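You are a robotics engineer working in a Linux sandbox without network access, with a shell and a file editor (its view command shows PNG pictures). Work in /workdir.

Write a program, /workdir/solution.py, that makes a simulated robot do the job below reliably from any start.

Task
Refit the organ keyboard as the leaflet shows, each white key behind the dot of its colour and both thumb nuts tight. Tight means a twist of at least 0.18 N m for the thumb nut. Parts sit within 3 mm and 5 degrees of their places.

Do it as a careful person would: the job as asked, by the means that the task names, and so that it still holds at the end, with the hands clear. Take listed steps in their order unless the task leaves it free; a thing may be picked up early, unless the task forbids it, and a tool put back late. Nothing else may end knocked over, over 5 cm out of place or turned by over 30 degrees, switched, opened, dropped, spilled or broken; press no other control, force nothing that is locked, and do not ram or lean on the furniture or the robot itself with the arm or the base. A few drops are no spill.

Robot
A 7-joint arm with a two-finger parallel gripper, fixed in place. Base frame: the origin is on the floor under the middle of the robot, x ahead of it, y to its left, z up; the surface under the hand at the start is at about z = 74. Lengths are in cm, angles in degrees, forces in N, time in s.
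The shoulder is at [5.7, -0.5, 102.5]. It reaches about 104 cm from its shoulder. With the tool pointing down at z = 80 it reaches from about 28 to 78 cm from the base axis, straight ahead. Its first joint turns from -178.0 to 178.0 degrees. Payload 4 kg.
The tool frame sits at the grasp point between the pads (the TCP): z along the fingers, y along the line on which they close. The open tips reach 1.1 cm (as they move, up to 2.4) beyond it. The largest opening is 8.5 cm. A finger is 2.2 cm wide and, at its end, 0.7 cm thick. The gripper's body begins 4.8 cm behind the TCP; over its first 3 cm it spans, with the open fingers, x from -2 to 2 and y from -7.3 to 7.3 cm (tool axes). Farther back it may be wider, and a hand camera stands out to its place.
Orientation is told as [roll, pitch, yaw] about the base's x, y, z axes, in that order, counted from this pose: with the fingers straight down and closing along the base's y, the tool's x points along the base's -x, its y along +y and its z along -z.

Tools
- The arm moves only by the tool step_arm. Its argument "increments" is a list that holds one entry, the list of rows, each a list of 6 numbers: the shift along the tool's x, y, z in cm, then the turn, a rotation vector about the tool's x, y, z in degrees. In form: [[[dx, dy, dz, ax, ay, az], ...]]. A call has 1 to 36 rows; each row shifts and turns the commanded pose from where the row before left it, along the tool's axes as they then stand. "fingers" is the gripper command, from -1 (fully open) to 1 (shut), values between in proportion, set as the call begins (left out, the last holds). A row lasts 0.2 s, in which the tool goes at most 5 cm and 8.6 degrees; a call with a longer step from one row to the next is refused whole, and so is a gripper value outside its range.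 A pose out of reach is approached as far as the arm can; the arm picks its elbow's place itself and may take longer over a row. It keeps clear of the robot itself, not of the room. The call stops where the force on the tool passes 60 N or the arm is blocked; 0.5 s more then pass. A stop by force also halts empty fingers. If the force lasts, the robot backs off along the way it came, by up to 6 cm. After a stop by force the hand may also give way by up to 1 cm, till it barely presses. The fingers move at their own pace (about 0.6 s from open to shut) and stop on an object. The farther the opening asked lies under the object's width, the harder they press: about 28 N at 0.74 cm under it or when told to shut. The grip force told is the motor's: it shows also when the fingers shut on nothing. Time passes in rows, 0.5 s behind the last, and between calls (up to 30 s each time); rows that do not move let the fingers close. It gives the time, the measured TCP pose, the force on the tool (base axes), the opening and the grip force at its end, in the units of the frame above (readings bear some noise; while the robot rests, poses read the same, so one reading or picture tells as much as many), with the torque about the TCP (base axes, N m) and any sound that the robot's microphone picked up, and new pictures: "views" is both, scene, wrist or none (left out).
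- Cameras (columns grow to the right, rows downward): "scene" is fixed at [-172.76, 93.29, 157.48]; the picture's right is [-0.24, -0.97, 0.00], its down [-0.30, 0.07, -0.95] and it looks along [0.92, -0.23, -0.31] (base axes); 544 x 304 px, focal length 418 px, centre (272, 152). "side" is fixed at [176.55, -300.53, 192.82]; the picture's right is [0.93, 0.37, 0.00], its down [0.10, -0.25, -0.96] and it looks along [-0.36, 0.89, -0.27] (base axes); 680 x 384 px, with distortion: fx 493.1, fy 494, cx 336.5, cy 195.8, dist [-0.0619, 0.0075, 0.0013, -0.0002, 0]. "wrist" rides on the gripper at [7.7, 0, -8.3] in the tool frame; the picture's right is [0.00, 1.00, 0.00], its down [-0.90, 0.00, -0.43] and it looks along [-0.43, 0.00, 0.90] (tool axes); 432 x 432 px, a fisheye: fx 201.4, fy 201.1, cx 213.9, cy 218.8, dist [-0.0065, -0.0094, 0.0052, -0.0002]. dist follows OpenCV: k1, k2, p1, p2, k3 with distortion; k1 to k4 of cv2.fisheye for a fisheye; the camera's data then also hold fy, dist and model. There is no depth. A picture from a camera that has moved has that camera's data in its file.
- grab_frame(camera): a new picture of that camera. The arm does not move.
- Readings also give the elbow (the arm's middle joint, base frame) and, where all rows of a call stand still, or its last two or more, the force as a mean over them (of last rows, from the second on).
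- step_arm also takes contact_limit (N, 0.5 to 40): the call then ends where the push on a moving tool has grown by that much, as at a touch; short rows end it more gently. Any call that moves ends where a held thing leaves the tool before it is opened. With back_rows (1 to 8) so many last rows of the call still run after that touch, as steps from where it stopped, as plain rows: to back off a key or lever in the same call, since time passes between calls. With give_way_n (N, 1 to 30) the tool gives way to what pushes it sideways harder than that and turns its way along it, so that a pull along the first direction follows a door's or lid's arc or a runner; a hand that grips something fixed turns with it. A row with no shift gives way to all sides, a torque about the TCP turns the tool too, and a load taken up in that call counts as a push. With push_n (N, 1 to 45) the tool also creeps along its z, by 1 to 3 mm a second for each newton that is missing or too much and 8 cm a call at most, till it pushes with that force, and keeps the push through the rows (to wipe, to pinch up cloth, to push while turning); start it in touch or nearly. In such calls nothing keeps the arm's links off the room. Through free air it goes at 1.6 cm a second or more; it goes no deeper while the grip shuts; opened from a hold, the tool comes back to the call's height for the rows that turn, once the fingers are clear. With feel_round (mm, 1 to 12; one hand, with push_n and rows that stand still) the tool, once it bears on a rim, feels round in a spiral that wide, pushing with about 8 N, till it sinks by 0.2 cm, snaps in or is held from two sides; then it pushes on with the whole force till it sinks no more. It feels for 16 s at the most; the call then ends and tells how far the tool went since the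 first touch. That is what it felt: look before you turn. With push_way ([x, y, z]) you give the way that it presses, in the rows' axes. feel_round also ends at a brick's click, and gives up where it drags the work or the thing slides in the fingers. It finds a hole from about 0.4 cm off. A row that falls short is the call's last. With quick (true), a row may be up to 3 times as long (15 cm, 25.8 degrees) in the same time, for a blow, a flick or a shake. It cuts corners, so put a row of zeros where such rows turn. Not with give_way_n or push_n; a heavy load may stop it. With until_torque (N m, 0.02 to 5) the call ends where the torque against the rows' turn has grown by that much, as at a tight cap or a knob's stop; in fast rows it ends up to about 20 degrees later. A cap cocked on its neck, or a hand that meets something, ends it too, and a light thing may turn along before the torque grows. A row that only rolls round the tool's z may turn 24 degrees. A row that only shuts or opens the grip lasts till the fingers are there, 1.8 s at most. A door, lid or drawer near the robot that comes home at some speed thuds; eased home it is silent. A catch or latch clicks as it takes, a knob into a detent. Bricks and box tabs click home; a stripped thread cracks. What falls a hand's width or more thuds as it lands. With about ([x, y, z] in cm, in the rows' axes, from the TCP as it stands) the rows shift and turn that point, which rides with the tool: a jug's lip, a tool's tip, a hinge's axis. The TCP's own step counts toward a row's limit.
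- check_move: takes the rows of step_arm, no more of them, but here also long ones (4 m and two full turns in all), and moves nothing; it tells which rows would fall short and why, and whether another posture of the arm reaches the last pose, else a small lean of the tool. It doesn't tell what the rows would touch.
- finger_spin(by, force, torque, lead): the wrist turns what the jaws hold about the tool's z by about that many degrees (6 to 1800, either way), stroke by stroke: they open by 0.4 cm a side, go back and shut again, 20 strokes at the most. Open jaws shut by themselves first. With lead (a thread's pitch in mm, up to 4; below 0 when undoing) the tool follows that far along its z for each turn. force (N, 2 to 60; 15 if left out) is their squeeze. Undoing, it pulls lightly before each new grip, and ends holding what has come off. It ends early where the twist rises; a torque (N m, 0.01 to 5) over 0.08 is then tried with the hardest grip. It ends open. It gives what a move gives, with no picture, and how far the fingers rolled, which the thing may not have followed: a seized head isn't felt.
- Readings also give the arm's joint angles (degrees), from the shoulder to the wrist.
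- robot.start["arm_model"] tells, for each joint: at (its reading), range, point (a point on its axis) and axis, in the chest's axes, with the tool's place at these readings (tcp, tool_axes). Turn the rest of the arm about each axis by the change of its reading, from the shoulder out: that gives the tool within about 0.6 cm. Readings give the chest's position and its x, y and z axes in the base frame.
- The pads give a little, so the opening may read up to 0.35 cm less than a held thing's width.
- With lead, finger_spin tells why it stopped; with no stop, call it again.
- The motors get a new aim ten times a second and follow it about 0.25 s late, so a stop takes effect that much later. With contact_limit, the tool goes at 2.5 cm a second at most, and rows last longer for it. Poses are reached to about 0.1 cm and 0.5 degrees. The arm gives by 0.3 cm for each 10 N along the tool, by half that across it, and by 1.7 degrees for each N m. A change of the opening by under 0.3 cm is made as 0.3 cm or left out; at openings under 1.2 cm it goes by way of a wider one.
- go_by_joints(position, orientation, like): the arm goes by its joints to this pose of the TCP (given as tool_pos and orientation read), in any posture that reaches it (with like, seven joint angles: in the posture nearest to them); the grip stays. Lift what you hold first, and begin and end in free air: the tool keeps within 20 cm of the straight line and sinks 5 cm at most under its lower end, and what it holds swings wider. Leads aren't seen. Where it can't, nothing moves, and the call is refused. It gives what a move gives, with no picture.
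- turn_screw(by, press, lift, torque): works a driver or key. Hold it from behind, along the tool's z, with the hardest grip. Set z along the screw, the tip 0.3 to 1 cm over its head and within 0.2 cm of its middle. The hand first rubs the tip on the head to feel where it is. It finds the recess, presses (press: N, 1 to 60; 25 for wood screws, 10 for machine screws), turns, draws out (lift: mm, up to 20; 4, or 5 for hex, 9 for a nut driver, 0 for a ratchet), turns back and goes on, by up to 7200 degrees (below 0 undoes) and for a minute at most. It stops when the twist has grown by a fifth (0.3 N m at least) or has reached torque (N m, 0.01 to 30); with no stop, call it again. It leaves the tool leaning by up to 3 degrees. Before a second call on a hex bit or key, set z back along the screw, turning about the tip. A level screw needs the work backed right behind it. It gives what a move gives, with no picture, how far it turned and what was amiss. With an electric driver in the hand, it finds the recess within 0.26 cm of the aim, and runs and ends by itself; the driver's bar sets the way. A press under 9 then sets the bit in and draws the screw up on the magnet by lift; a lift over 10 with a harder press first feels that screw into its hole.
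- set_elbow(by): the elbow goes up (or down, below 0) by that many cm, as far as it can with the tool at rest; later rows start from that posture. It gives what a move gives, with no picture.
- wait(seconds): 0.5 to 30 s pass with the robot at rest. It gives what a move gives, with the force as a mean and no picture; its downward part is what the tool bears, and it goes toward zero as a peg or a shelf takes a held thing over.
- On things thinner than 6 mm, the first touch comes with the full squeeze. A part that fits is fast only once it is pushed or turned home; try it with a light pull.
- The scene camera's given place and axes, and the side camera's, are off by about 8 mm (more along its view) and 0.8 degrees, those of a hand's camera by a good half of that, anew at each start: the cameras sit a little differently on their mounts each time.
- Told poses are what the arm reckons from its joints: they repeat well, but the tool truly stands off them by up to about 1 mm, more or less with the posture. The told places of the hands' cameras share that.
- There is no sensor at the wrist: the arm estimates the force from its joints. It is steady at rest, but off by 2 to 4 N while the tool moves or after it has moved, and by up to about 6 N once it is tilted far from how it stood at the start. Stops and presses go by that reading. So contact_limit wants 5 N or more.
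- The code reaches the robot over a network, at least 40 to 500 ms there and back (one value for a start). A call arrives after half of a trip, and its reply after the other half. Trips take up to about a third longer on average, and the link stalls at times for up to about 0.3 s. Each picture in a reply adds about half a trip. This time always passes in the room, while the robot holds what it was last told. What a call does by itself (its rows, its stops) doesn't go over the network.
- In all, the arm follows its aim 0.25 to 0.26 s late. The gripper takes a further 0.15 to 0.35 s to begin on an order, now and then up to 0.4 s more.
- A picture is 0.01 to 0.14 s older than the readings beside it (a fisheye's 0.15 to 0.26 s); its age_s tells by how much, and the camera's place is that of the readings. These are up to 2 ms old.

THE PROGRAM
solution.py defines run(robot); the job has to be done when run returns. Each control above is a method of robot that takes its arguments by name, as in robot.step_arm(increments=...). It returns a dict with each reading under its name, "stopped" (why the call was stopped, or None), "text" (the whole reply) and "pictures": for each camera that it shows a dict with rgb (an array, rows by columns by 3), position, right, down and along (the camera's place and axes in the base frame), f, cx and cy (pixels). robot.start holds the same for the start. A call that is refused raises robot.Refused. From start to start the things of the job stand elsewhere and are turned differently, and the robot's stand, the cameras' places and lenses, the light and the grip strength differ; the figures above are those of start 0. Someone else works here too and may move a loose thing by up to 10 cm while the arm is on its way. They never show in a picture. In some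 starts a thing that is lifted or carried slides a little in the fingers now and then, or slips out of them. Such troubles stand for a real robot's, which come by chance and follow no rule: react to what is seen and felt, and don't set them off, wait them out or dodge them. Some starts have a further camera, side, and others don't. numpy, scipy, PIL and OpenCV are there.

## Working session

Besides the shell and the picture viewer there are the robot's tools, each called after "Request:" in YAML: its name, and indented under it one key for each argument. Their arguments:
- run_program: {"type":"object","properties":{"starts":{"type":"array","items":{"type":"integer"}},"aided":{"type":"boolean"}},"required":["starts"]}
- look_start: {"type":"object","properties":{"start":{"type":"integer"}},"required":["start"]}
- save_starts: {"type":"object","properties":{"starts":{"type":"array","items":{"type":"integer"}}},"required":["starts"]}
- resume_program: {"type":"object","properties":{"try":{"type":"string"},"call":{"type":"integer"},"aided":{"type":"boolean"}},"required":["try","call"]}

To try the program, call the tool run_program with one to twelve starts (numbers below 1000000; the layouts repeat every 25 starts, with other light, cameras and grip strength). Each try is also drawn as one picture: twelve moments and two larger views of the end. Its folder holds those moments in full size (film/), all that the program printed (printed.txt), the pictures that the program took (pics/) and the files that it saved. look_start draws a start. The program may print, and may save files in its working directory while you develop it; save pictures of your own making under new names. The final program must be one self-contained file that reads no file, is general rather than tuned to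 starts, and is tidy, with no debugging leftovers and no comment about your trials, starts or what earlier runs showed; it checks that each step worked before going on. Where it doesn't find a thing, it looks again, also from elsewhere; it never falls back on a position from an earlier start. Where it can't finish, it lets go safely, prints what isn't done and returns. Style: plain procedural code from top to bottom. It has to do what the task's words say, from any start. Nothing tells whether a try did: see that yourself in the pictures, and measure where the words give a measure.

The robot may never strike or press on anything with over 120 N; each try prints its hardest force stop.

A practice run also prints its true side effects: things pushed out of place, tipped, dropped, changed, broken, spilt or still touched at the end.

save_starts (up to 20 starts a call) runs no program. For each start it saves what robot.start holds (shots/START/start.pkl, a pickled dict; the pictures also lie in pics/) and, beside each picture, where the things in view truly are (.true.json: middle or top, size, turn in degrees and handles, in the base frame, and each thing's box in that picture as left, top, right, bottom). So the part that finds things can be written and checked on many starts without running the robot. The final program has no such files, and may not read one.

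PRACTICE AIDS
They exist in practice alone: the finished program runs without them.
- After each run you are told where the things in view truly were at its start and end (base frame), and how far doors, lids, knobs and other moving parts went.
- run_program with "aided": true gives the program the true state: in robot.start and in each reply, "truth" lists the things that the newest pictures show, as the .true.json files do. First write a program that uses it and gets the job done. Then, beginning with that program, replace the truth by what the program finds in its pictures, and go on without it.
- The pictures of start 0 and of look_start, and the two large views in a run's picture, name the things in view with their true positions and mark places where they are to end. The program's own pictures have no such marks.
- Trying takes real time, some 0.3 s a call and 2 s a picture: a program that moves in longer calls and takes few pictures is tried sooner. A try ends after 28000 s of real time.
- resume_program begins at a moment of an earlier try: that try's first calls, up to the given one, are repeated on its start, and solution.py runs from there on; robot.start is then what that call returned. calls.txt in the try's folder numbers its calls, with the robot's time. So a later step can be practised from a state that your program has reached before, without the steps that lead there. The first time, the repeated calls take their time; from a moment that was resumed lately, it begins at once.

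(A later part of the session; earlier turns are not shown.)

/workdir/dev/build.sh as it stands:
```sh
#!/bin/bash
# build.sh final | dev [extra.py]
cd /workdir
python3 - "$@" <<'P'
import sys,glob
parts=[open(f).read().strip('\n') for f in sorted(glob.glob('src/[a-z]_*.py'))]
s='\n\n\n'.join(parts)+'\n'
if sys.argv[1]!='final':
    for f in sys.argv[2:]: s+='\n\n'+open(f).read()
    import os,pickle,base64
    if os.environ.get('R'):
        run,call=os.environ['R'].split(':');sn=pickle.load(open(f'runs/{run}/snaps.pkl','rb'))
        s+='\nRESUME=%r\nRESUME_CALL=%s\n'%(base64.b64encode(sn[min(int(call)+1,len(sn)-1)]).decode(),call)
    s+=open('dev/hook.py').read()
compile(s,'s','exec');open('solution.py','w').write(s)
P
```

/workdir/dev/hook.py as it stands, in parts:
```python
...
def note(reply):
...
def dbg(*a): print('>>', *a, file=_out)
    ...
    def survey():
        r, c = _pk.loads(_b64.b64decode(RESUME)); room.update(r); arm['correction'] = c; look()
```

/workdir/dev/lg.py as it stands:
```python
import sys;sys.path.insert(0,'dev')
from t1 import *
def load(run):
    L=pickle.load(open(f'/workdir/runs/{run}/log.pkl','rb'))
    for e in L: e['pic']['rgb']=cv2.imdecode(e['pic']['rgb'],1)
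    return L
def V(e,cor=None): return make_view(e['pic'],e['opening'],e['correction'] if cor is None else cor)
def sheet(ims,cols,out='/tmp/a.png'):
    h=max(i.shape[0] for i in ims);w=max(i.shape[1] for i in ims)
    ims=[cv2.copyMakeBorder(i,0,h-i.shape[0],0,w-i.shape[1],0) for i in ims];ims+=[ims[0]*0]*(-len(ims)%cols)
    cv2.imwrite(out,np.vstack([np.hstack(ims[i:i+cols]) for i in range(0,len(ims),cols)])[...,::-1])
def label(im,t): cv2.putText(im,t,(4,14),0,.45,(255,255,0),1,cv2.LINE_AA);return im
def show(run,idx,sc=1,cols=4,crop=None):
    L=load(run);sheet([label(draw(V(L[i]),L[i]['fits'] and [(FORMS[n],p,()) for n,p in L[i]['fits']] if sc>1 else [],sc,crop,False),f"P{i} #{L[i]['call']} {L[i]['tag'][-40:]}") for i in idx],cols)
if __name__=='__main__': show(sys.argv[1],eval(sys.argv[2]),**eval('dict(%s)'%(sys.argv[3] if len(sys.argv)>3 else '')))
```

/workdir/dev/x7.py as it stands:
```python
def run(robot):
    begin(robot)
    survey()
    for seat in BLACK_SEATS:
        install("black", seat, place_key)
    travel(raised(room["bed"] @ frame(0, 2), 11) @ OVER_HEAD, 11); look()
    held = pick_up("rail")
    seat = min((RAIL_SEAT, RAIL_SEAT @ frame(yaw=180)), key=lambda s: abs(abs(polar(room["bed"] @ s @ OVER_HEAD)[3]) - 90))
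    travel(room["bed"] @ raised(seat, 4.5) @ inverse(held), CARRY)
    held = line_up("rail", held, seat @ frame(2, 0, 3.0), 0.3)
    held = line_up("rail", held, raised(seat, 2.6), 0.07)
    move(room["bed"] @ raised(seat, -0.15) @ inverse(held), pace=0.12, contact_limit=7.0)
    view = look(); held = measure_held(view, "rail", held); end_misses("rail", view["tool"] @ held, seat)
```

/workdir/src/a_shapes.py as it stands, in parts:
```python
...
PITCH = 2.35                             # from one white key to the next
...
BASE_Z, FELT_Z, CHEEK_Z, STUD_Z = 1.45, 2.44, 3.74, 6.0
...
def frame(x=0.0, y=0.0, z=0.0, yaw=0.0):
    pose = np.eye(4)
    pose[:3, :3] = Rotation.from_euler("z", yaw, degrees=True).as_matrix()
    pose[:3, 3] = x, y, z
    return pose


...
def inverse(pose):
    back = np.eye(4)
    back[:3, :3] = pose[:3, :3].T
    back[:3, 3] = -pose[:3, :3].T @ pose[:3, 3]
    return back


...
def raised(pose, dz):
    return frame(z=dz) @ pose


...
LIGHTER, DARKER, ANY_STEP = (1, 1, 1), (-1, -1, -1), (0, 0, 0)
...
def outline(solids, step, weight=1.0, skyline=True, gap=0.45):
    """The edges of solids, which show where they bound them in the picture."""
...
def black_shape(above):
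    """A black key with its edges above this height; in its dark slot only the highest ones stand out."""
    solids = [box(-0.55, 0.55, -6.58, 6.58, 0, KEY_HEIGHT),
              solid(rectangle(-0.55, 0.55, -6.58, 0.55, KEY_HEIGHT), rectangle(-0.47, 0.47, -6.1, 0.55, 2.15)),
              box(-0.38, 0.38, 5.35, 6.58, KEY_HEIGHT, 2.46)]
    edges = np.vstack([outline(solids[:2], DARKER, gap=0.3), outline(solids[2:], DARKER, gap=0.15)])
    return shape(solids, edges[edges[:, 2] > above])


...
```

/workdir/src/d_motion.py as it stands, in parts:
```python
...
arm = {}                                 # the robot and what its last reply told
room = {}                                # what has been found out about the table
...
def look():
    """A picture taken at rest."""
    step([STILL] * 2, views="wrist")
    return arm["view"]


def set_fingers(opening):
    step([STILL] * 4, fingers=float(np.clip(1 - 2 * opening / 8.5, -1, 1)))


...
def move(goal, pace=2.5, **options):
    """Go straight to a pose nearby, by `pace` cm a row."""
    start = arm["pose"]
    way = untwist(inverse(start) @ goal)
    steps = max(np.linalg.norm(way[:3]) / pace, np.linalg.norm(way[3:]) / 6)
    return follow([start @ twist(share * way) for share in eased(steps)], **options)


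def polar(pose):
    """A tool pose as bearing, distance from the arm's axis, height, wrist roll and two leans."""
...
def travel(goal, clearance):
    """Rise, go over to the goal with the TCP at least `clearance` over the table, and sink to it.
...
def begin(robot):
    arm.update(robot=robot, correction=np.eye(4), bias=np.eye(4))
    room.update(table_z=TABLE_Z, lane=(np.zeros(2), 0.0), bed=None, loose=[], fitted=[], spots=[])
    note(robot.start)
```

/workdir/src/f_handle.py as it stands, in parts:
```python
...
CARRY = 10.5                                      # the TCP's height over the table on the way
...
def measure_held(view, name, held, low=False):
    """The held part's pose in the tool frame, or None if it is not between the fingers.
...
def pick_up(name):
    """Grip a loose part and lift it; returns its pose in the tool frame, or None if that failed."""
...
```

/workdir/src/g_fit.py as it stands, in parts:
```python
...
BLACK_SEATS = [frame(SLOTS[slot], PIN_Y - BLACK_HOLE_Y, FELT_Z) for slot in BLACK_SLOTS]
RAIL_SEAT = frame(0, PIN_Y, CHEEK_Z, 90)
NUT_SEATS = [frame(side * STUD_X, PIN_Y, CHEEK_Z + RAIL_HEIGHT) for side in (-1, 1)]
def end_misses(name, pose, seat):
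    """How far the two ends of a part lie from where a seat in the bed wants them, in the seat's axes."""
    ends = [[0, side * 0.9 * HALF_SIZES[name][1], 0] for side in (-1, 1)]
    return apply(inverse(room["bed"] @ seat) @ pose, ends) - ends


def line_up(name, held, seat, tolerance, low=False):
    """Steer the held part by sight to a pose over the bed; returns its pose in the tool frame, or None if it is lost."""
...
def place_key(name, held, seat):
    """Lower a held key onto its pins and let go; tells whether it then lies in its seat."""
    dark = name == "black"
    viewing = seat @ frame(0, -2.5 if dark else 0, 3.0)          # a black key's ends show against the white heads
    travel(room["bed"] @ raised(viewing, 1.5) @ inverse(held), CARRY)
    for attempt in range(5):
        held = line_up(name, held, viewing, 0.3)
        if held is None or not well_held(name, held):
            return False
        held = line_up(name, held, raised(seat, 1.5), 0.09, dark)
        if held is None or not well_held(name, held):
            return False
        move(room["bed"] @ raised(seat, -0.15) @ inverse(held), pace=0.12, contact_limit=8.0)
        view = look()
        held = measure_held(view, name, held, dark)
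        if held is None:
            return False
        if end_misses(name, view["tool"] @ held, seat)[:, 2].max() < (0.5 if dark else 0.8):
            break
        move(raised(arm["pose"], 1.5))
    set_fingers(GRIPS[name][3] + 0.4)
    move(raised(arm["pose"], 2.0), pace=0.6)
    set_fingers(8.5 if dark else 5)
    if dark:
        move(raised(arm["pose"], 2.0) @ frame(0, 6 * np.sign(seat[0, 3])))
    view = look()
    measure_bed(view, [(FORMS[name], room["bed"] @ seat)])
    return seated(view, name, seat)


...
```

Request:
resume_program:
  try: "009_start2"
  call: 286

```text
start 2: the program ran to its end; ended at 573 s after 20 calls; force stops 0; side effects: pw sharp is still touched; picture: runs/012_start2/film.png
truly, at the start (base frame, cm): key bed middle [53.7, 10.7, 77.0], turned -99.0 degrees; red dot key middle [44.4, -19.2, 75.2], turned -95.0 degrees; orange dot key middle [45.1, 27.7, 75.2], turned -90.0 degrees; yellow dot key middle [45.4, -6.7, 75.2], turned -87.0 degrees; green dot key middle [47.3, 43.4, 75.2], turned -91.0 degrees; teal dot key middle [45.2, 33.0, 75.2], turned -84.0 degrees; blue dot key middle [59.8, -25.0, 75.2], turned -98.0 degrees; purple dot key middle [42.0, 39.4, 75.2], turned -90.0 degrees; pink dot key middle [46.6, -12.6, 75.2], turned -83.0 degrees; black key middle [59.0, 35.8, 75.2], turned 4.0 degrees; black key middle [65.2, 35.1, 75.2], turned -14.0 degrees; black key middle [40.4, -30.0, 75.2], turned -75.0 degrees; black key middle [40.1, 50.0, 75.2], turned -117.0 degrees; black key middle [59.2, -13.8, 75.2], turned -171.0 degrees; key rail middle [36.5, 10.4, 74.5], turned -92.0 degrees; thumb nut middle [66.9, -10.3, 74.7], turned -14.0 degrees
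truly, at the end (base frame, cm): key bed middle [53.7, 10.7, 77.0], turned -99.0 degrees; red dot key middle [55.8, 18.7, 77.7], turned -99.0 degrees; orange dot key middle [55.5, 16.4, 77.7], turned -99.0 degrees; yellow dot key middle [55.1, 14.1, 77.7], turned -99.0 degrees; green dot key middle [54.7, 11.8, 77.7], turned -99.0 degrees; teal dot key middle [54.3, 9.5, 77.7], turned -99.0 degrees; blue dot key middle [54.0, 7.1, 77.7], turned -99.0 degrees; purple dot key middle [53.5, 4.8, 77.7], turned -99.0 degrees; pink dot key middle [53.2, 2.4, 77.7], turned -99.0 degrees; black key middle [59.0, 35.8, 75.2], turned 4.0 degrees; black key middle [65.2, 35.1, 75.2], turned -14.0 degrees; black key middle [40.4, -30.0, 75.2], turned -75.0 degrees; black key middle [40.1, 50.0, 75.2], turned -117.0 degrees; black key middle [55.5, 17.9, 80.7], turned -99.0 degrees; key rail middle [36.5, 10.4, 74.5], turned -92.0 degrees; thumb nut middle [66.9, -10.3, 74.7], turned -14.0 degrees
Traceback (most recent call last):
  File "solution.py", line 1083, in run
    _run(robot)
    ~~~~^^^^^^^
  File "solution.py", line 1045, in run
    install("black", seat, place_key)
    ~~~~~~~^^^^^^^^^^^^^^^^^^^^^^^^^^
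  File "solution.py", line 1037, in install
    raise Trouble(f"the {name} part did not go in")
<run_path>.Trouble: the black part did not go in

cpu 0.45452616300000004
```

```bash
cd /workdir; grep ">>\|stopped" runs/012_start2/trace.txt | grep -v "bed True" | cut -c1-130
```

```text
>> held black [-0.02 -0.05 -0.03  0.09 -0.   -0.01] share 0.90
>> PICK black True
>> held black [ 0.01  1.38 -0.03 -4.92  0.    0.24] share 0.82
```

```bash
cd /workdir && python3 dev/lg.py 012_start2 "[2,3,4]" "sc=3,cols=5,crop=(150,70,280,380)"
```

```text
(no output)
```

View /tmp/a.png

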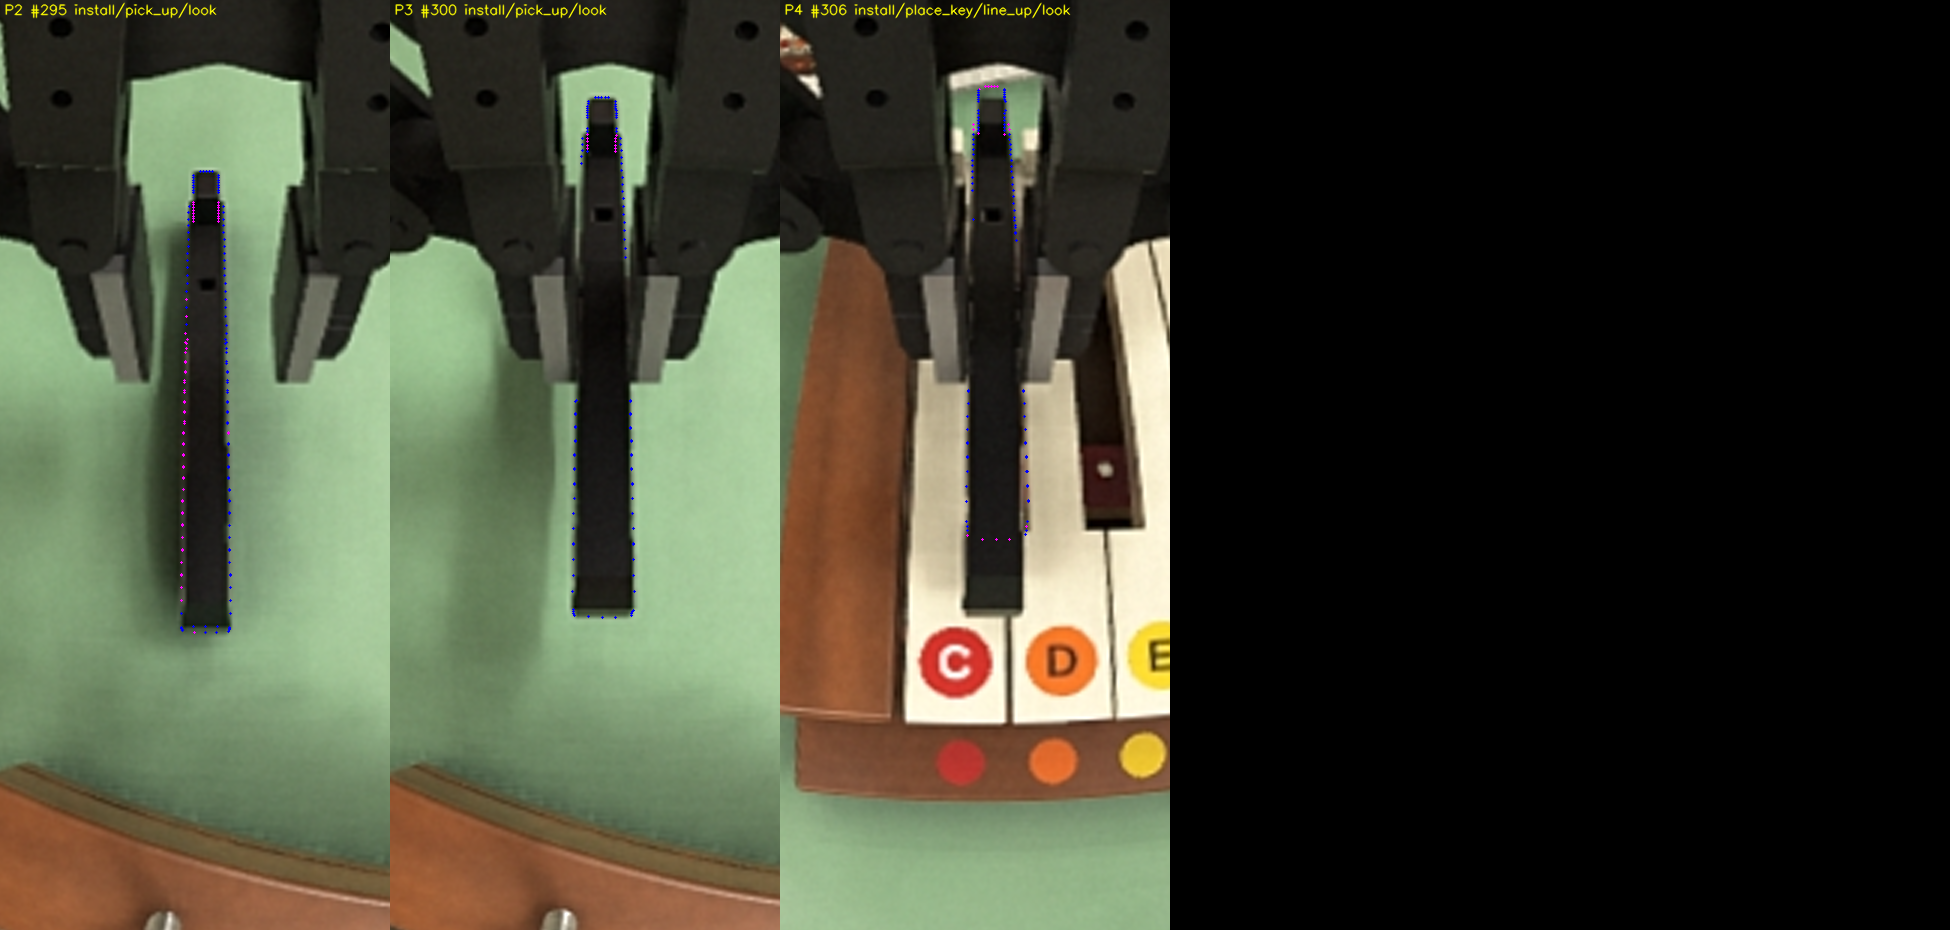

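```bash
cd /workdir && cat dev/t3.py && python3 dev/t3.py > /tmp/t3_old.txt 2>&1; python3 - <<'E'
p='src/a_shapes.py';s=open(p).read()
s=s.replace('''    edges = np.vstack([outline(solids[:2], DARKER, gap=0.3), outline(solids[2:], DARKER, gap=0.15)])
''','''    ends = outline(solids, DARKER, gap=0.07)
    edges = np.vstack([outline(solids[:2], DARKER, gap=0.3), outline(solids[2:], DARKER, gap=0.2), ends[abs(ends[:, 3]) > 0.9]])
''')
open(p,'w').write(s)
p='src/g_fit.py';s=open(p).read()
s=s.replace('''    viewing = seat @ frame(0, -2.5 if dark else 0, 3.0)          # a black key's ends show against the white heads
''','''    viewing = ALL_WHITE if dark else raised(seat, 3.0)
''')
s=s.replace('''RAIL_SEAT =''','''ALL_WHITE = frame(-PITCH, 0.6, FELT_Z + 3.4)      # a black key held here has only white keys behind it
RAIL_SEAT =''')
s=s.replace('''        held = line_up(name, held, raised(seat, 1.5), 0.09, dark)
''','''        if dark:
            move(room["bed"] @ raised(seat, 3.4) @ inverse(held))
        held = line_up(name, held, raised(seat, 1.5), 0.09, dark)
''')
open(p,'w').write(s)
E
python3 dev/t3.py > /tmp/t3_new.txt 2>&1; tail -12 /tmp/t3_old.txt | cut -c1-200; tail -12 /tmp/t3_new.txt | cut -c1-200
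```

```text
import sys;sys.path.insert(0,'dev')
from lg import *
from t2 import score,FORM,ALL
import time
def tr_of(L):
    T={}
    for e in L[:9]:
        for t in e['truth'] or []: T[(t['name'],tuple(t['centre']))]=t
    out=[]
    for t in T.values():
        n=t['name'];n={'key bed':'bed','key rail':'rail','black key':'black','thumb nut':'nut'}.get(n,n.split()[0])
        out.append((n,frame(*t['centre'][:2],74,t['yaw']+(90 if n=='rail' else 0))))
    return out
def cal(L):
    b=[p for n,p in tr_of(L) if n=='bed'][0];vs=[]
    for i in range(9,21):
        v=V(L[i]);p,sh=fit(v,BED,b,[.5,.5,.5,1,1,1],(),(9,7,5,3,2));p,sh=fit(v,BED,p,[.5,.5,.5,1,1,1]);vs.append((v,p,sh))
    def res(z): return np.concatenate([untwist(inverse(frame(z[6],z[7],74,z[8]))@v['told']@twist(z[:6])@inverse(v['camera'])@p)/[.05,.05,.05,.2,.2,.1] for v,p,_ in vs])
    z=least_squares(res,np.r_[np.zeros(6),b[:2,3],yaw_of(b)]).x;print(z,abs(res(z)).max())
    return twist(z[:6])
if __name__=='__main__':
  for run in sys.argv[1:]:
    L=load(run);c=cal(L);tr=tr_of(L)
    for i in range(1,9):
        v=V(L[i],c);t=time.time();found=things_in(v,74,ALL);print(run,i,'%.1fs'%(time.time()-t),*score(v,found,tr))
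```

```bash
cd /workdir && R=009_start2:286 dev/build.sh dev dev/x7.py; python3 dev/t3.py 008_start10 008_start19 008_start2 008_start18 2>&1 | cut -c1-170
```

```text
[ -0.395   0.404   0.095  -0.306  -0.29    0.13   44.008  42.973 -40.408] 0.8211681443018595
008_start10 1 0.0s 0 []
008_start10 2 1.2s 0 []
008_start10 3 1.7s 3 []
008_start10 4 2.4s 7 []
008_start10 5 3.3s 10 []
008_start10 6 3.7s 13 []
008_start10 7 3.6s 9 []
008_start10 8 2.2s 4 []
[-0.344  0.461  0.583 -0.297 -0.033  0.042 43.524 46.747 52.107] 1.4402169363891115
008_start19 1 0.0s 0 []
008_start19 2 0.8s 0 []
008_start19 3 1.2s 3 []
008_start19 4 2.0s 6 []
008_start19 5 2.4s 9 []
008_start19 6 3.2s 9 []
008_start19 7 3.9s 9 ['BAD pink d=1.0 dy=180 m=0.25']
008_start19 8 2.8s 3 ['MISS green dist=22 share=0.91']
[  0.186   0.485  -0.105  -0.342   0.151  -0.186  53.673  10.75  -99.162] 1.2954811027352489
008_start2 1 2.8s 4 ['BAD black d=0.2 dy=179 m=0.29', 'MISS black dist=0 share=0.90']
008_start2 2 3.4s 7 []
008_start2 3 2.9s 8 []
008_start2 4 3.8s 11 []
008_start2 5 3.2s 9 []
008_start2 6 2.3s 4 ['MISS teal dist=17 share=0.86']
008_start2 7 1.9s 3 ['MISS green dist=33 share=0.98', 'MISS teal dist=33 share=0.88']
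008_start2 8 1.4s 1 []
[  0.281   0.001   0.839  -0.097   0.411   0.337  47.436  38.9   -42.48 ] 2.121762585051119
008_start18 1 0.0s 0 []
008_start18 2 1.3s 0 []
008_start18 3 2.2s 5 []
008_start18 4 2.3s 6 []
008_start18 5 3.0s 9 []
008_start18 6 3.1s 10 ['BAD pink d=13.7 dy=-4 m=0.20']
008_start18 7 3.0s 7 []
008_start18 8 2.2s 4 []
```

Request:
resume_program:
  try: "009_start2"
  call: 286

```text
start 2: the program ran to its end; ended at 577 s after 22 calls; force stops 0; side effects: pw sharp is still touched; picture: runs/013_start2/film.png
truly, at the start (base frame, cm): key bed middle [53.7, 10.7, 77.0], turned -99.0 degrees; red dot key middle [44.4, -19.2, 75.2], turned -95.0 degrees; orange dot key middle [45.1, 27.7, 75.2], turned -90.0 degrees; yellow dot key middle [45.4, -6.7, 75.2], turned -87.0 degrees; green dot key middle [47.3, 43.4, 75.2], turned -91.0 degrees; teal dot key middle [45.2, 33.0, 75.2], turned -84.0 degrees; blue dot key middle [59.8, -25.0, 75.2], turned -98.0 degrees; purple dot key middle [42.0, 39.4, 75.2], turned -90.0 degrees; pink dot key middle [46.6, -12.6, 75.2], turned -83.0 degrees; black key middle [59.0, 35.8, 75.2], turned 4.0 degrees; black key middle [65.2, 35.1, 75.2], turned -14.0 degrees; black key middle [40.4, -30.0, 75.2], turned -75.0 degrees; black key middle [40.1, 50.0, 75.2], turned -117.0 degrees; black key middle [59.2, -13.8, 75.2], turned -171.0 degrees; key rail middle [36.5, 10.4, 74.5], turned -92.0 degrees; thumb nut middle [66.9, -10.3, 74.7], turned -14.0 degrees
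truly, at the end (base frame, cm): key bed middle [53.7, 10.7, 77.0], turned -99.0 degrees; red dot key middle [55.8, 18.7, 77.7], turned -99.0 degrees; orange dot key middle [55.5, 16.4, 77.7], turned -99.0 degrees; yellow dot key middle [55.1, 14.1, 77.7], turned -99.0 degrees; green dot key middle [54.7, 11.8, 77.7], turned -99.0 degrees; teal dot key middle [54.3, 9.5, 77.7], turned -99.0 degrees; blue dot key middle [54.0, 7.1, 77.7], turned -99.0 degrees; purple dot key middle [53.5, 4.8, 77.7], turned -99.0 degrees; pink dot key middle [53.2, 2.4, 77.7], turned -99.0 degrees; black key middle [59.0, 35.8, 75.2], turned 4.0 degrees; black key middle [65.2, 35.1, 75.2], turned -14.0 degrees; black key middle [40.4, -30.0, 75.2], turned -75.0 degrees; black key middle [40.1, 50.0, 75.2], turned -117.0 degrees; black key middle [58.0, 17.4, 79.3], turned -99.0 degrees; key rail middle [36.5, 10.4, 74.5], turned -92.0 degrees; thumb nut middle [66.9, -10.3, 74.7], turned -14.0 degrees
Traceback (most recent call last):
  File "solution.py", line 1087, in run
    _run(robot)
    ~~~~^^^^^^^
  File "solution.py", line 1049, in run
    install("black", seat, place_key)
    ~~~~~~~^^^^^^^^^^^^^^^^^^^^^^^^^^
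  File "solution.py", line 1037, in install
    elif place(name, held, seat):
         ~~~~~^^^^^^^^^^^^^^^^^^
  File "solution.py", line 1008, in place_key
    held = line_up(name, held, raised(seat, 1.5), 0.09, dark)
  File "solution.py", line 978, in line_up
    held = measure_held(view, name, held, low)
  File "solution.py", line 1096, in g
    r = f(*a, **k); after(r, *a, **k); return r
  File "solution.py", line 888, in measure_held
    pose, _ = fit(view, form, start, spread, (), (7, 5, 3))
              ~~~^^^^^^^^^^^^^^^^^^^^^^^^^^^^^^^^^^^^^^^^^^
  File "solution.py", line 1096, in g
    r = f(*a, **k); after(r, *a, **k); return r
                    ~~~~~^^^^^^^^^^^^
  File "solution.py", line 1103, in _fit
    n = _name(form); _log[-1]['fits'] = [f for f in _log[-1]['fits'] if f[0] != n or n in ('black', 'nut') and np.linalg.norm(f[1][:3, 3] - r[0][:3, 3]) > 2] + [(n, r[0])]
  File "solution.py", line 1098, in _name
    def _name(form): return [k for k, v in FORMS.items() if v is form][0]
                            ~~~~~~~~~~~~~~~~~~~~~~~~~~~~~~~~~~~~~~~~~~^^^
IndexError: list index out of range

cpu 0.4340409620000001
```

```bash
cd /workdir; grep ">>\|stopped" runs/013_start2/trace.txt | grep -v "bed True" | cut -c1-130
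```

```text
>> held black [-0.02 -0.14 -0.02  0.24 -0.    0.01] share 0.93
>> PICK black True
>> held black [-0.02 -0.13 -0.02  0.16 -0.   -0.  ] share 0.90
>> ends black [ 0.09  0.02 -0.05  0.04  0.02 -0.11]
```

```bash
cd /workdir && sed -i "s/def _name(form): return \[k for k, v in FORMS.items() if v is form\]\[0\]/def _name(form): return ([k for k, v in FORMS.items() if v is form] + ['top'])[0]/" dev/hook.py && sed -i "s/(FORMS\[n\],p,())/(FORMS.get(n,BLACK_TOP),p,())/" dev/lg.py && R=009_start2:286 dev/build.sh dev dev/x7.py
```

```text
(no output)
```

Request:
resume_program:
  try: "009_start2"
  call: 286

```text
start 2: the program ran to its end; ended at 917 s after 192 calls; force stops 0; side effects: pw key rail is still touched; picture: runs/014_start2/film.png
truly, at the start (base frame, cm): key bed middle [53.7, 10.7, 77.0], turned -99.0 degrees; red dot key middle [44.4, -19.2, 75.2], turned -95.0 degrees; orange dot key middle [45.1, 27.7, 75.2], turned -90.0 degrees; yellow dot key middle [45.4, -6.7, 75.2], turned -87.0 degrees; green dot key middle [47.3, 43.4, 75.2], turned -91.0 degrees; teal dot key middle [45.2, 33.0, 75.2], turned -84.0 degrees; blue dot key middle [59.8, -25.0, 75.2], turned -98.0 degrees; purple dot key middle [42.0, 39.4, 75.2], turned -90.0 degrees; pink dot key middle [46.6, -12.6, 75.2], turned -83.0 degrees; black key middle [59.0, 35.8, 75.2], turned 4.0 degrees; black key middle [65.2, 35.1, 75.2], turned -14.0 degrees; black key middle [40.4, -30.0, 75.2], turned -75.0 degrees; black key middle [40.1, 50.0, 75.2], turned -117.0 degrees; black key middle [59.2, -13.8, 75.2], turned -171.0 degrees; key rail middle [36.5, 10.4, 74.5], turned -92.0 degrees; thumb nut middle [66.9, -10.3, 74.7], turned -14.0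 degrees
truly, at the end (base frame, cm): key bed middle [53.7, 10.7, 77.0], turned -99.0 degrees; red dot key middle [55.8, 18.7, 77.7], turned -99.0 degrees; orange dot key middle [55.4, 16.4, 77.7], turned -99.0 degrees; yellow dot key middle [55.1, 14.1, 77.7], turned -99.0 degrees; green dot key middle [54.7, 11.8, 77.7], turned -99.0 degrees; teal dot key middle [54.3, 9.5, 77.7], turned -99.0 degrees; blue dot key middle [54.0, 7.1, 77.7], turned -99.0 degrees; purple dot key middle [53.5, 4.8, 77.7], turned -99.0 degrees; pink dot key middle [53.2, 2.4, 77.7], turned -99.0 degrees; black key middle [56.8, 10.5, 77.7], turned -99.0 degrees; black key middle [56.5, 7.9, 77.7], turned -99.0 degrees; black key middle [56.0, 5.3, 77.7], turned -99.0 degrees; black key middle [57.5, 14.6, 77.7], turned -99.0 degrees; black key middle [58.0, 17.4, 77.7], turned -99.0 degrees; key rail middle [59.8, 9.6, 78.3], turned -99.0 degrees; thumb nut middle [66.9, -10.3, 74.7], turned -14.0 degrees
cpu 5.157685663
```

```bash
cd /workdir; grep ">>\|stopped" runs/014_start2/trace.txt | grep -v "bed True" | cut -c1-130
```

```text
>> held black [-0.02 -0.13 -0.01 -0.55  0.01 -0.15] share 0.93
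>> PICK black True
>> held black [-0.02 -0.13 -0.01 -0.61  0.   -0.1 ] share 0.89
>> ends black [-0.05  0.05 -0.02 -0.04  0.05 -0.03]
>> held black [-0.01 -0.13 -0.01 -0.66 -0.    0.01] share 1.00
>> ends black [0.   0.02 0.08 0.02 0.02 0.06]
  #309 t=580 install/place_key/move p=[57.03 17.6  80.71] pol=[ 19.  54. 152.  -0.  -1.] w=1.13 F=[-2.3 -1.2  1.2] j3,7=-23,134 st
>> held black [-0.01 -0.13 -0.01 -0.66 -0.    0.01] share 1.00
>> ends black [-0.05  0.02  0.9  -0.02  0.02  0.96]
>> held black [-0.02 -0.13 -0.01 -0.58  0.   -0.  ] share 0.88
>> ends black [-0.04 -0.01 -0.04 -0.03 -0.01  0.03]
>> held black [-0.01 -0.13 -0.01 -0.59 -0.    0.01] share 1.00
>> ends black [ 0.07 -0.04 -0.02  0.09 -0.04 -0.04]
  #317 t=595 install/place_key/move p=[57.   17.56 80.12] pol=[ 19.  54. 152.  -0.  -0.] w=1.13 F=[-1.3 -0.6  1.4] j3,7=-24,134 st
>> held black [-0.01 -0.13 -0.01 -0.61 -0.    0.  ] share 1.00
>> ends black [ 0.06 -0.06  0.32  0.06 -0.06  0.29]
>> ends black [-0.01 -0.    0.04 -0.01 -0.   -0.01]
>> SEATED black True share 0.98
>> held black [-0.02 -0.13  0.06  0.25 -0.01  0.04] share 0.90
>> PICK black True
>> held black [-0.02 -0.13  0.06  0.26 -0.01  0.02] share 0.92
>> ends black [-0.08  0.02 -0.02 -0.12  0.02 -0.02]
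>> held black [-0.02 -0.13  0.06  0.2  -0.01  0.01] share 1.00
>> ends black [ 0.07 -0.01 -0.02  0.15 -0.01  0.05]
>> held black [-0.02 -0.13  0.06  0.18 -0.01  0.01] share 1.00
>> ends black [-0.05 -0.02  0.02 -0.07 -0.02  0.01]
  #344 t=645 install/place_key/move p=[56.67 14.82 80.1 ] pol=[ 16.  53. 155.   0.   1.] w=1.13 F=[-1.8 -1.   0. ] j3,7=-26,136 st
>> held black [-0.02 -0.13  0.06  0.35 -0.01  0.01] share 1.00
>> ends black [-0.01 -0.02  0.38 -0.03 -0.02  0.34]
>> ends black [ 0.01  0.01  0.07  0.02  0.01 -0.01]
>> SEATED black True share 0.99
>> held black [-0.01 -0.07  0.05 -0.09 -0.    0.06] share 0.90
>> PICK black True
>> held black [-0.02 -0.07  0.05 -0.12 -0.01 -0.05] share 0.87
>> ends black [ 0.02 -0.15 -0.09  0.05 -0.15 -0.11]
>> held black [-0.01 -0.07  0.05 -0.18 -0.    0.01] share 1.00
>> ends black [ 0.06 -0.01 -0.01 -0.02 -0.01  0.02]
  #374 t=707 install/place_key/move p=[55.84 10.74 80.08] pol=[ 12.  51. 159.  -0.   0.] w=1.13 F=[-1.9 -1.   0.1] j3,7=-39,129 st
>> held black [-0.01 -0.07  0.05 -0.17 -0.    0.01] share 1.00
>> ends black [ 0.03 -0.04  0.36  0.02 -0.04  0.32]
>> ends black [-0.   -0.    0.02 -0.   -0.   -0.  ]
>> SEATED black True share 0.98
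>> held black [-0.01 -0.12  0.05 -0.32 -0.01 -0.15] share 0.92
>> PICK black True
>> held black [-0.02 -0.12  0.05 -0.35 -0.01 -0.05] share 0.90
>> ends black [ 0.03 -0.07  0.09 -0.03 -0.07  0.07]
>> held black [-0.02 -0.12  0.05 -0.41 -0.    0.01] share 1.00
>> ends black [-0.   -0.01  0.06 -0.09 -0.01  0.01]
>> held black [-0.02 -0.12  0.05 -0.41 -0.    0.01] share 1.00
>> ends black [-0.03  0.05 -0.02 -0.02  0.05 -0.01]
  #405 t=770 install/place_key/move p=[55.48  8.08 80.62] pol=[  9.  50. 162.  -0.  -1.] w=1.13 F=[-2.1 -0.9 -0.3] j3,7=-40,130 st
>> held black [-0.02 -0.12  0.05 -0.4  -0.    0.01] share 1.00
>> ends black [ 0.    0.01  0.83 -0.    0.01  0.8 ]
>> held black [-0.02 -0.12  0.05 -0.31 -0.02 -0.22] share 0.86
>> ends black [-0.   -0.06 -0.09  0.05 -0.06 -0.08]
>> held black [-0.01 -0.12  0.05 -0.36 -0.    0.01] share 1.00
>> ends black [ 0.1  -0.07  0.06 -0.01 -0.07  0.03]
>> held black [-0.02 -0.12  0.05 -0.38 -0.    0.01] share 1.00
>> ends black [-0.03  0.02 -0.03 -0.03  0.02 -0.06]
  #415 t=788 install/place_key/move p=[55.53  8.11 80.11] pol=[  9.  50. 162.   0.  -0.] w=1.13 F=[-0.9 -0.1  1. ] j3,7=-40,131 st
>> held black [-0.02 -0.12  0.05 -0.34 -0.    0.01] share 1.00
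>> ends black [-0.02  0.02  0.34 -0.02  0.02  0.4 ]
>> ends black [-0.    0.    0.1  -0.    0.    0.01]
>> SEATED black True share 0.99
>> held black [-0.01 -0.11 -0.11  0.05  0.   -0.06] share 0.89
>> PICK black True
>> held black [-0.02 -0.11 -0.11  0.02  0.   -0.01] share 0.91
>> ends black [-0.01 -0.01  0.05 -0.07 -0.01  0.04]
>> held black [-0.01 -0.11 -0.11 -0.02 -0.    0.01] share 1.00
>> ends black [-0.03 -0.01  0.06  0.01 -0.01  0.03]
>> held black [-0.01 -0.11 -0.11 -0.02 -0.    0.01] share 1.00
>> ends black [ 0.02  0.02  0.18 -0.04  0.02  0.15]
>> ends black [-0.01  0.01  0.08 -0.02  0.01  0.01]
>> SEATED black True share 1.00
>> held rail [-0.02  0.02 -0.26 -0.64  0.01 -0.05] share 0.92
>> PICK rail True
>> held rail [-0.02  0.06 -0.18 -0.49  0.01 -0.08] share 0.90
>> ends rail [0.03 0.11 0.08 0.02 0.11 0.09]
>> held rail [-0.02  0.05 -0.11  0.02  0.01 -0.03] share 0.88
>> ends rail [-0.02 -0.    0.07 -0.09 -0.    0.11]
>> held rail [-0.02  0.05 -0.11  0.01  0.01 -0.05] share 0.89
>> ends rail [-0.1  -0.02 -0.03  0.01 -0.02  0.02]
>> held rail [-0.02  0.06 -0.14 -0.28  0.01 -0.06] share 0.90
>> ends rail [ 0.09  0.06  0.05  0.04  0.05 -0.16]
>> held rail [-0.02  0.04 -0.13 -0.01  0.01 -0.04] share 0.89
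>> ends rail [ 0.1  -0.08 -0.07  0.04 -0.08  0.11]
>> held rail [-0.02  0.09 -0.16  0.24 -0.02 -0.01] share 0.89
>> ends rail [-0.    0.01 -0.08  0.1   0.01  0.09]
```

```bash
cd /workdir && tail -22 runs/014_start2/trace.txt | grep -v ">>" | cut -c1-150; tail -2 runs/014_start2/calls.txt | cut -c1-200; python3 - <<'E'
import sys;sys.path.insert(0,'dev')
from lg import *
L=load('014_start2');print(len(L));n=len(L)
show('014_start2',[n-10,n-9,n-8,n-7,n-2,n-1],sc=1.5 and 2,cols=3,crop=(40,20,392,420))
E
```

```text
  #471 t=904 line_up/move p=[59.7   9.72 83.39] pol=[  10.   55. -110.    0.    0.] w=1.59 F=[-1.5 -1.4 -1.8] j3,7=5,-106  
  #472 t=905 line_up/look P46 p=[59.71  9.73 83.35] pol=[  10.   55. -110.    0.    0.] w=1.59 F=[-1.5 -1.3 -1.8] j3,7=5,-106  
  #473 t=906 line_up/move p=[59.78  9.8  83.33] pol=[  10.   55. -109.   -0.   -0.] w=1.59 F=[-1.6 -1.6 -1.8] j3,7=5,-106  
  #474 t=907 line_up/look P47 p=[59.76  9.8  83.31] pol=[  10.   55. -109.   -0.   -0.] w=1.59 F=[-1.3 -1.6 -1.8] j3,7=5,-106  
  #475 t=909 line_up/move p=[59.76  9.67 83.38] pol=[  10.   55. -109.    0.   -0.] w=1.59 F=[-1.9 -1.3 -1.2] j3,7=4,-106  
  #476 t=910 line_up/look P48 p=[59.74  9.64 83.39] pol=[  10.   55. -109.    0.   -0.] w=1.59 F=[-1.9 -1.4 -1.4] j3,7=4,-106  
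  #477 t=916 move p=[59.71  9.67 80.79] pol=[  10.   55. -110.    0.   -0.] w=1.59 F=[-3.1 -1.4  3.4] j3,7=3,-107  
  #478 t=917 look P49 p=[59.74  9.69 80.8 ] pol=[  10.   55. -110.    0.   -0.] w=1.59 F=[-3.1 -1.6  3.5] j3,7=3,-107  
477 915.9 s step_arm
478 916.9 s step_arm
50
```

View /tmp/a.png

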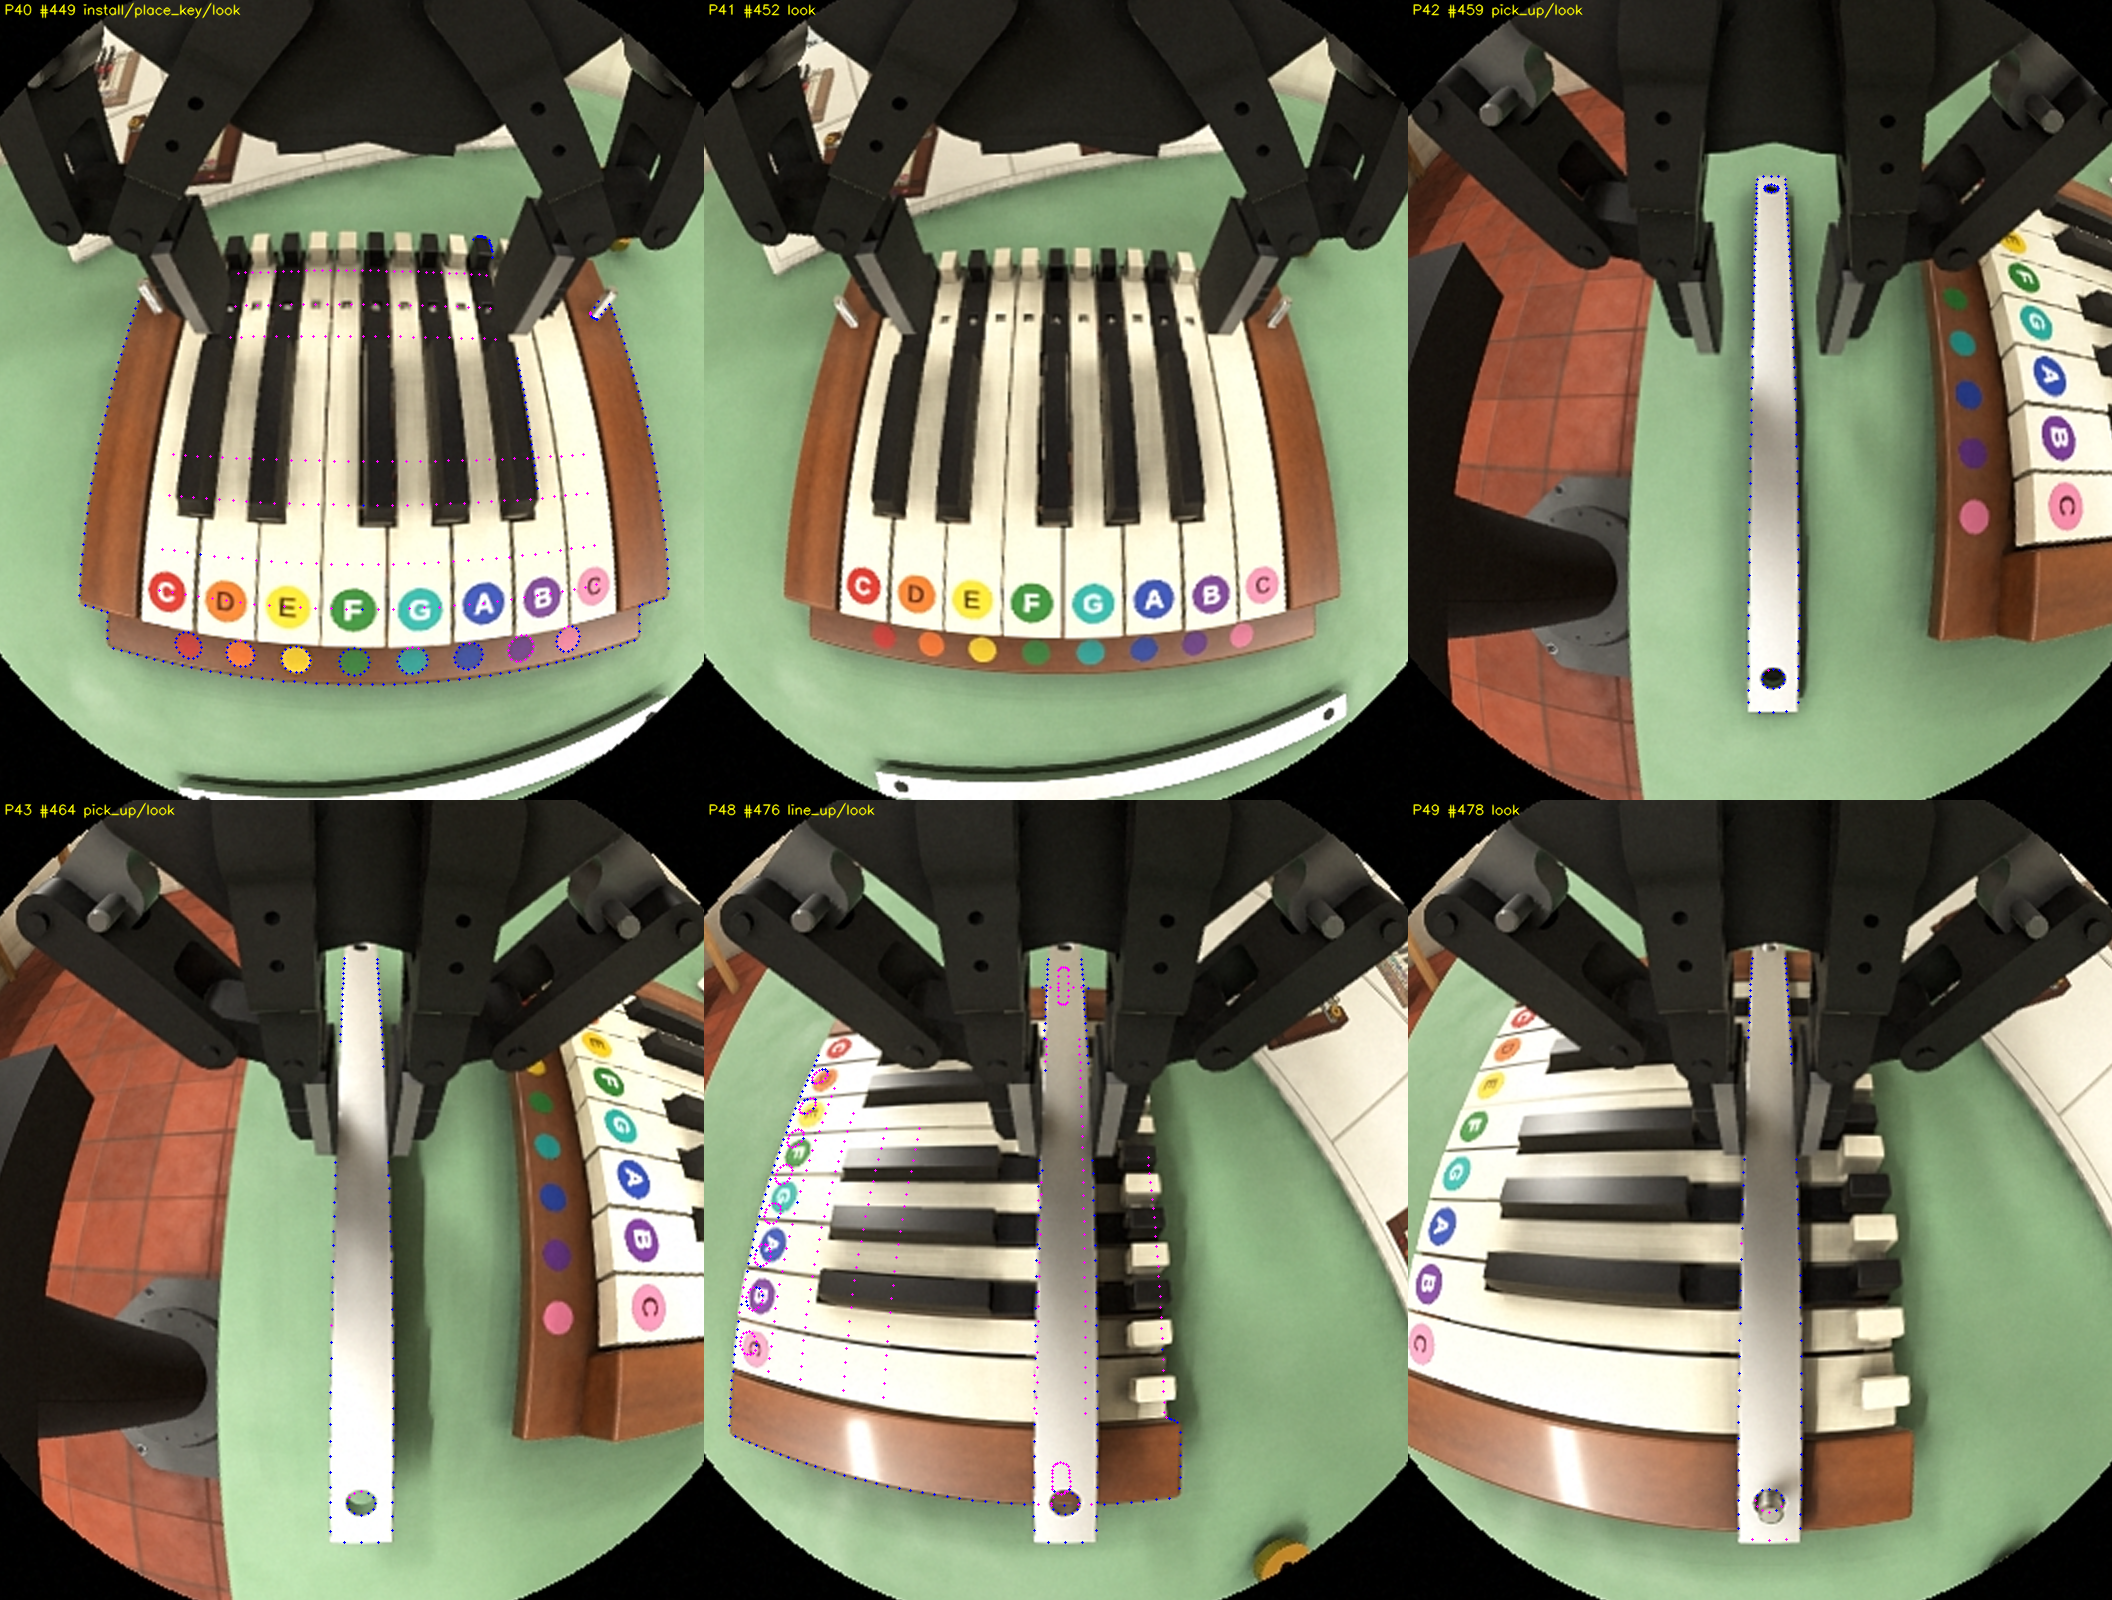

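```bash
cd /workdir; cat > dev/x8.py <<'E'
def run(robot):
    begin(robot)
    survey()
    set_fingers(2.1); move(raised(arm["pose"], 3)); room["fitted"].append(("rail", RAIL_SEAT))
    held = pick_up("nut")
    seat = NUT_SEATS[0]
    there = polar(room["bed"] @ seat @ inverse(held))
    seat = seat @ frame(yaw=100 - there[3])
    travel(room["bed"] @ raised(seat, 3.5) @ inverse(held), CARRY)
    held = line_up("nut", held, raised(seat, 1.8), 0.07)
    move(room["bed"] @ raised(seat, 0.3) @ inverse(held), pace=0.08, contact_limit=6.0)
    view = look(); held = measure_held(view, "nut", held); end_misses("nut", view["tool"] @ held, seat)
    r = note(robot.finger_spin(by=360, lead=1.0, torque=0.25)); dbg(r["text"].replace("\n", " | ")); dbg(r.keys())
    look()
E
R=014_start2:478 dev/build.sh dev dev/x8.py
```

```text
(no output)
```

Request:
resume_program:
  try: "014_start2"
  call: 478

```text
start 2: the program ran to its end; ended at 997 s after 31 calls; force stops 0; side effects: none; picture: runs/015_start2/film.png
truly, at the start (base frame, cm): key bed middle [53.7, 10.7, 77.0], turned -99.0 degrees; red dot key middle [44.4, -19.2, 75.2], turned -95.0 degrees; orange dot key middle [45.1, 27.7, 75.2], turned -90.0 degrees; yellow dot key middle [45.4, -6.7, 75.2], turned -87.0 degrees; green dot key middle [47.3, 43.4, 75.2], turned -91.0 degrees; teal dot key middle [45.2, 33.0, 75.2], turned -84.0 degrees; blue dot key middle [59.8, -25.0, 75.2], turned -98.0 degrees; purple dot key middle [42.0, 39.4, 75.2], turned -90.0 degrees; pink dot key middle [46.6, -12.6, 75.2], turned -83.0 degrees; black key middle [59.0, 35.8, 75.2], turned 4.0 degrees; black key middle [65.2, 35.1, 75.2], turned -14.0 degrees; black key middle [40.4, -30.0, 75.2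], turned -75.0 degrees; black key middle [40.1, 50.0, 75.2], turned -117.0 degrees; black key middle [59.2, -13.8, 75.2], turned -171.0 degrees; key rail middle [36.5, 10.4, 74.5], turned -92.0 degrees; thumb nut middle [66.9, -10.3, 74.7], turned -14.0 degrees
truly, at the end (base frame, cm): key bed middle [53.7, 10.7, 77.0], turned -99.0 degrees; red dot key middle [55.8, 18.7, 77.7], turned -99.0 degrees; orange dot key middle [55.4, 16.4, 77.7], turned -99.0 degrees; yellow dot key middle [55.1, 14.1, 77.7], turned -99.0 degrees; green dot key middle [54.7, 11.8, 77.7], turned -99.0 degrees; teal dot key middle [54.3, 9.5, 77.7], turned -99.0 degrees; blue dot key middle [54.0, 7.1, 77.7], turned -99.0 degrees; purple dot key middle [53.5, 4.8, 77.7], turned -99.0 degrees; pink dot key middle [53.2, 2.4, 77.7], turned -99.0 degrees; black key middle [56.8, 10.5, 77.7], turned -99.0 degrees; black key middle [56.5, 7.9, 77.7], turned -99.0 degrees; black key middle [56.0, 5.3, 77.7], turned -99.0 degrees; black key middle [57.5, 14.6, 77.7], turned -99.0 degrees; black key middle [58.0, 17.4, 77.7], turned -99.0 degrees; key rail middle [59.8, 9.6, 78.3], turned -99.0 degrees; thumb nut middle [68.0, 33.6, 74.7], turned -17.0 degrees
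cpu 0.6448038760000001
```

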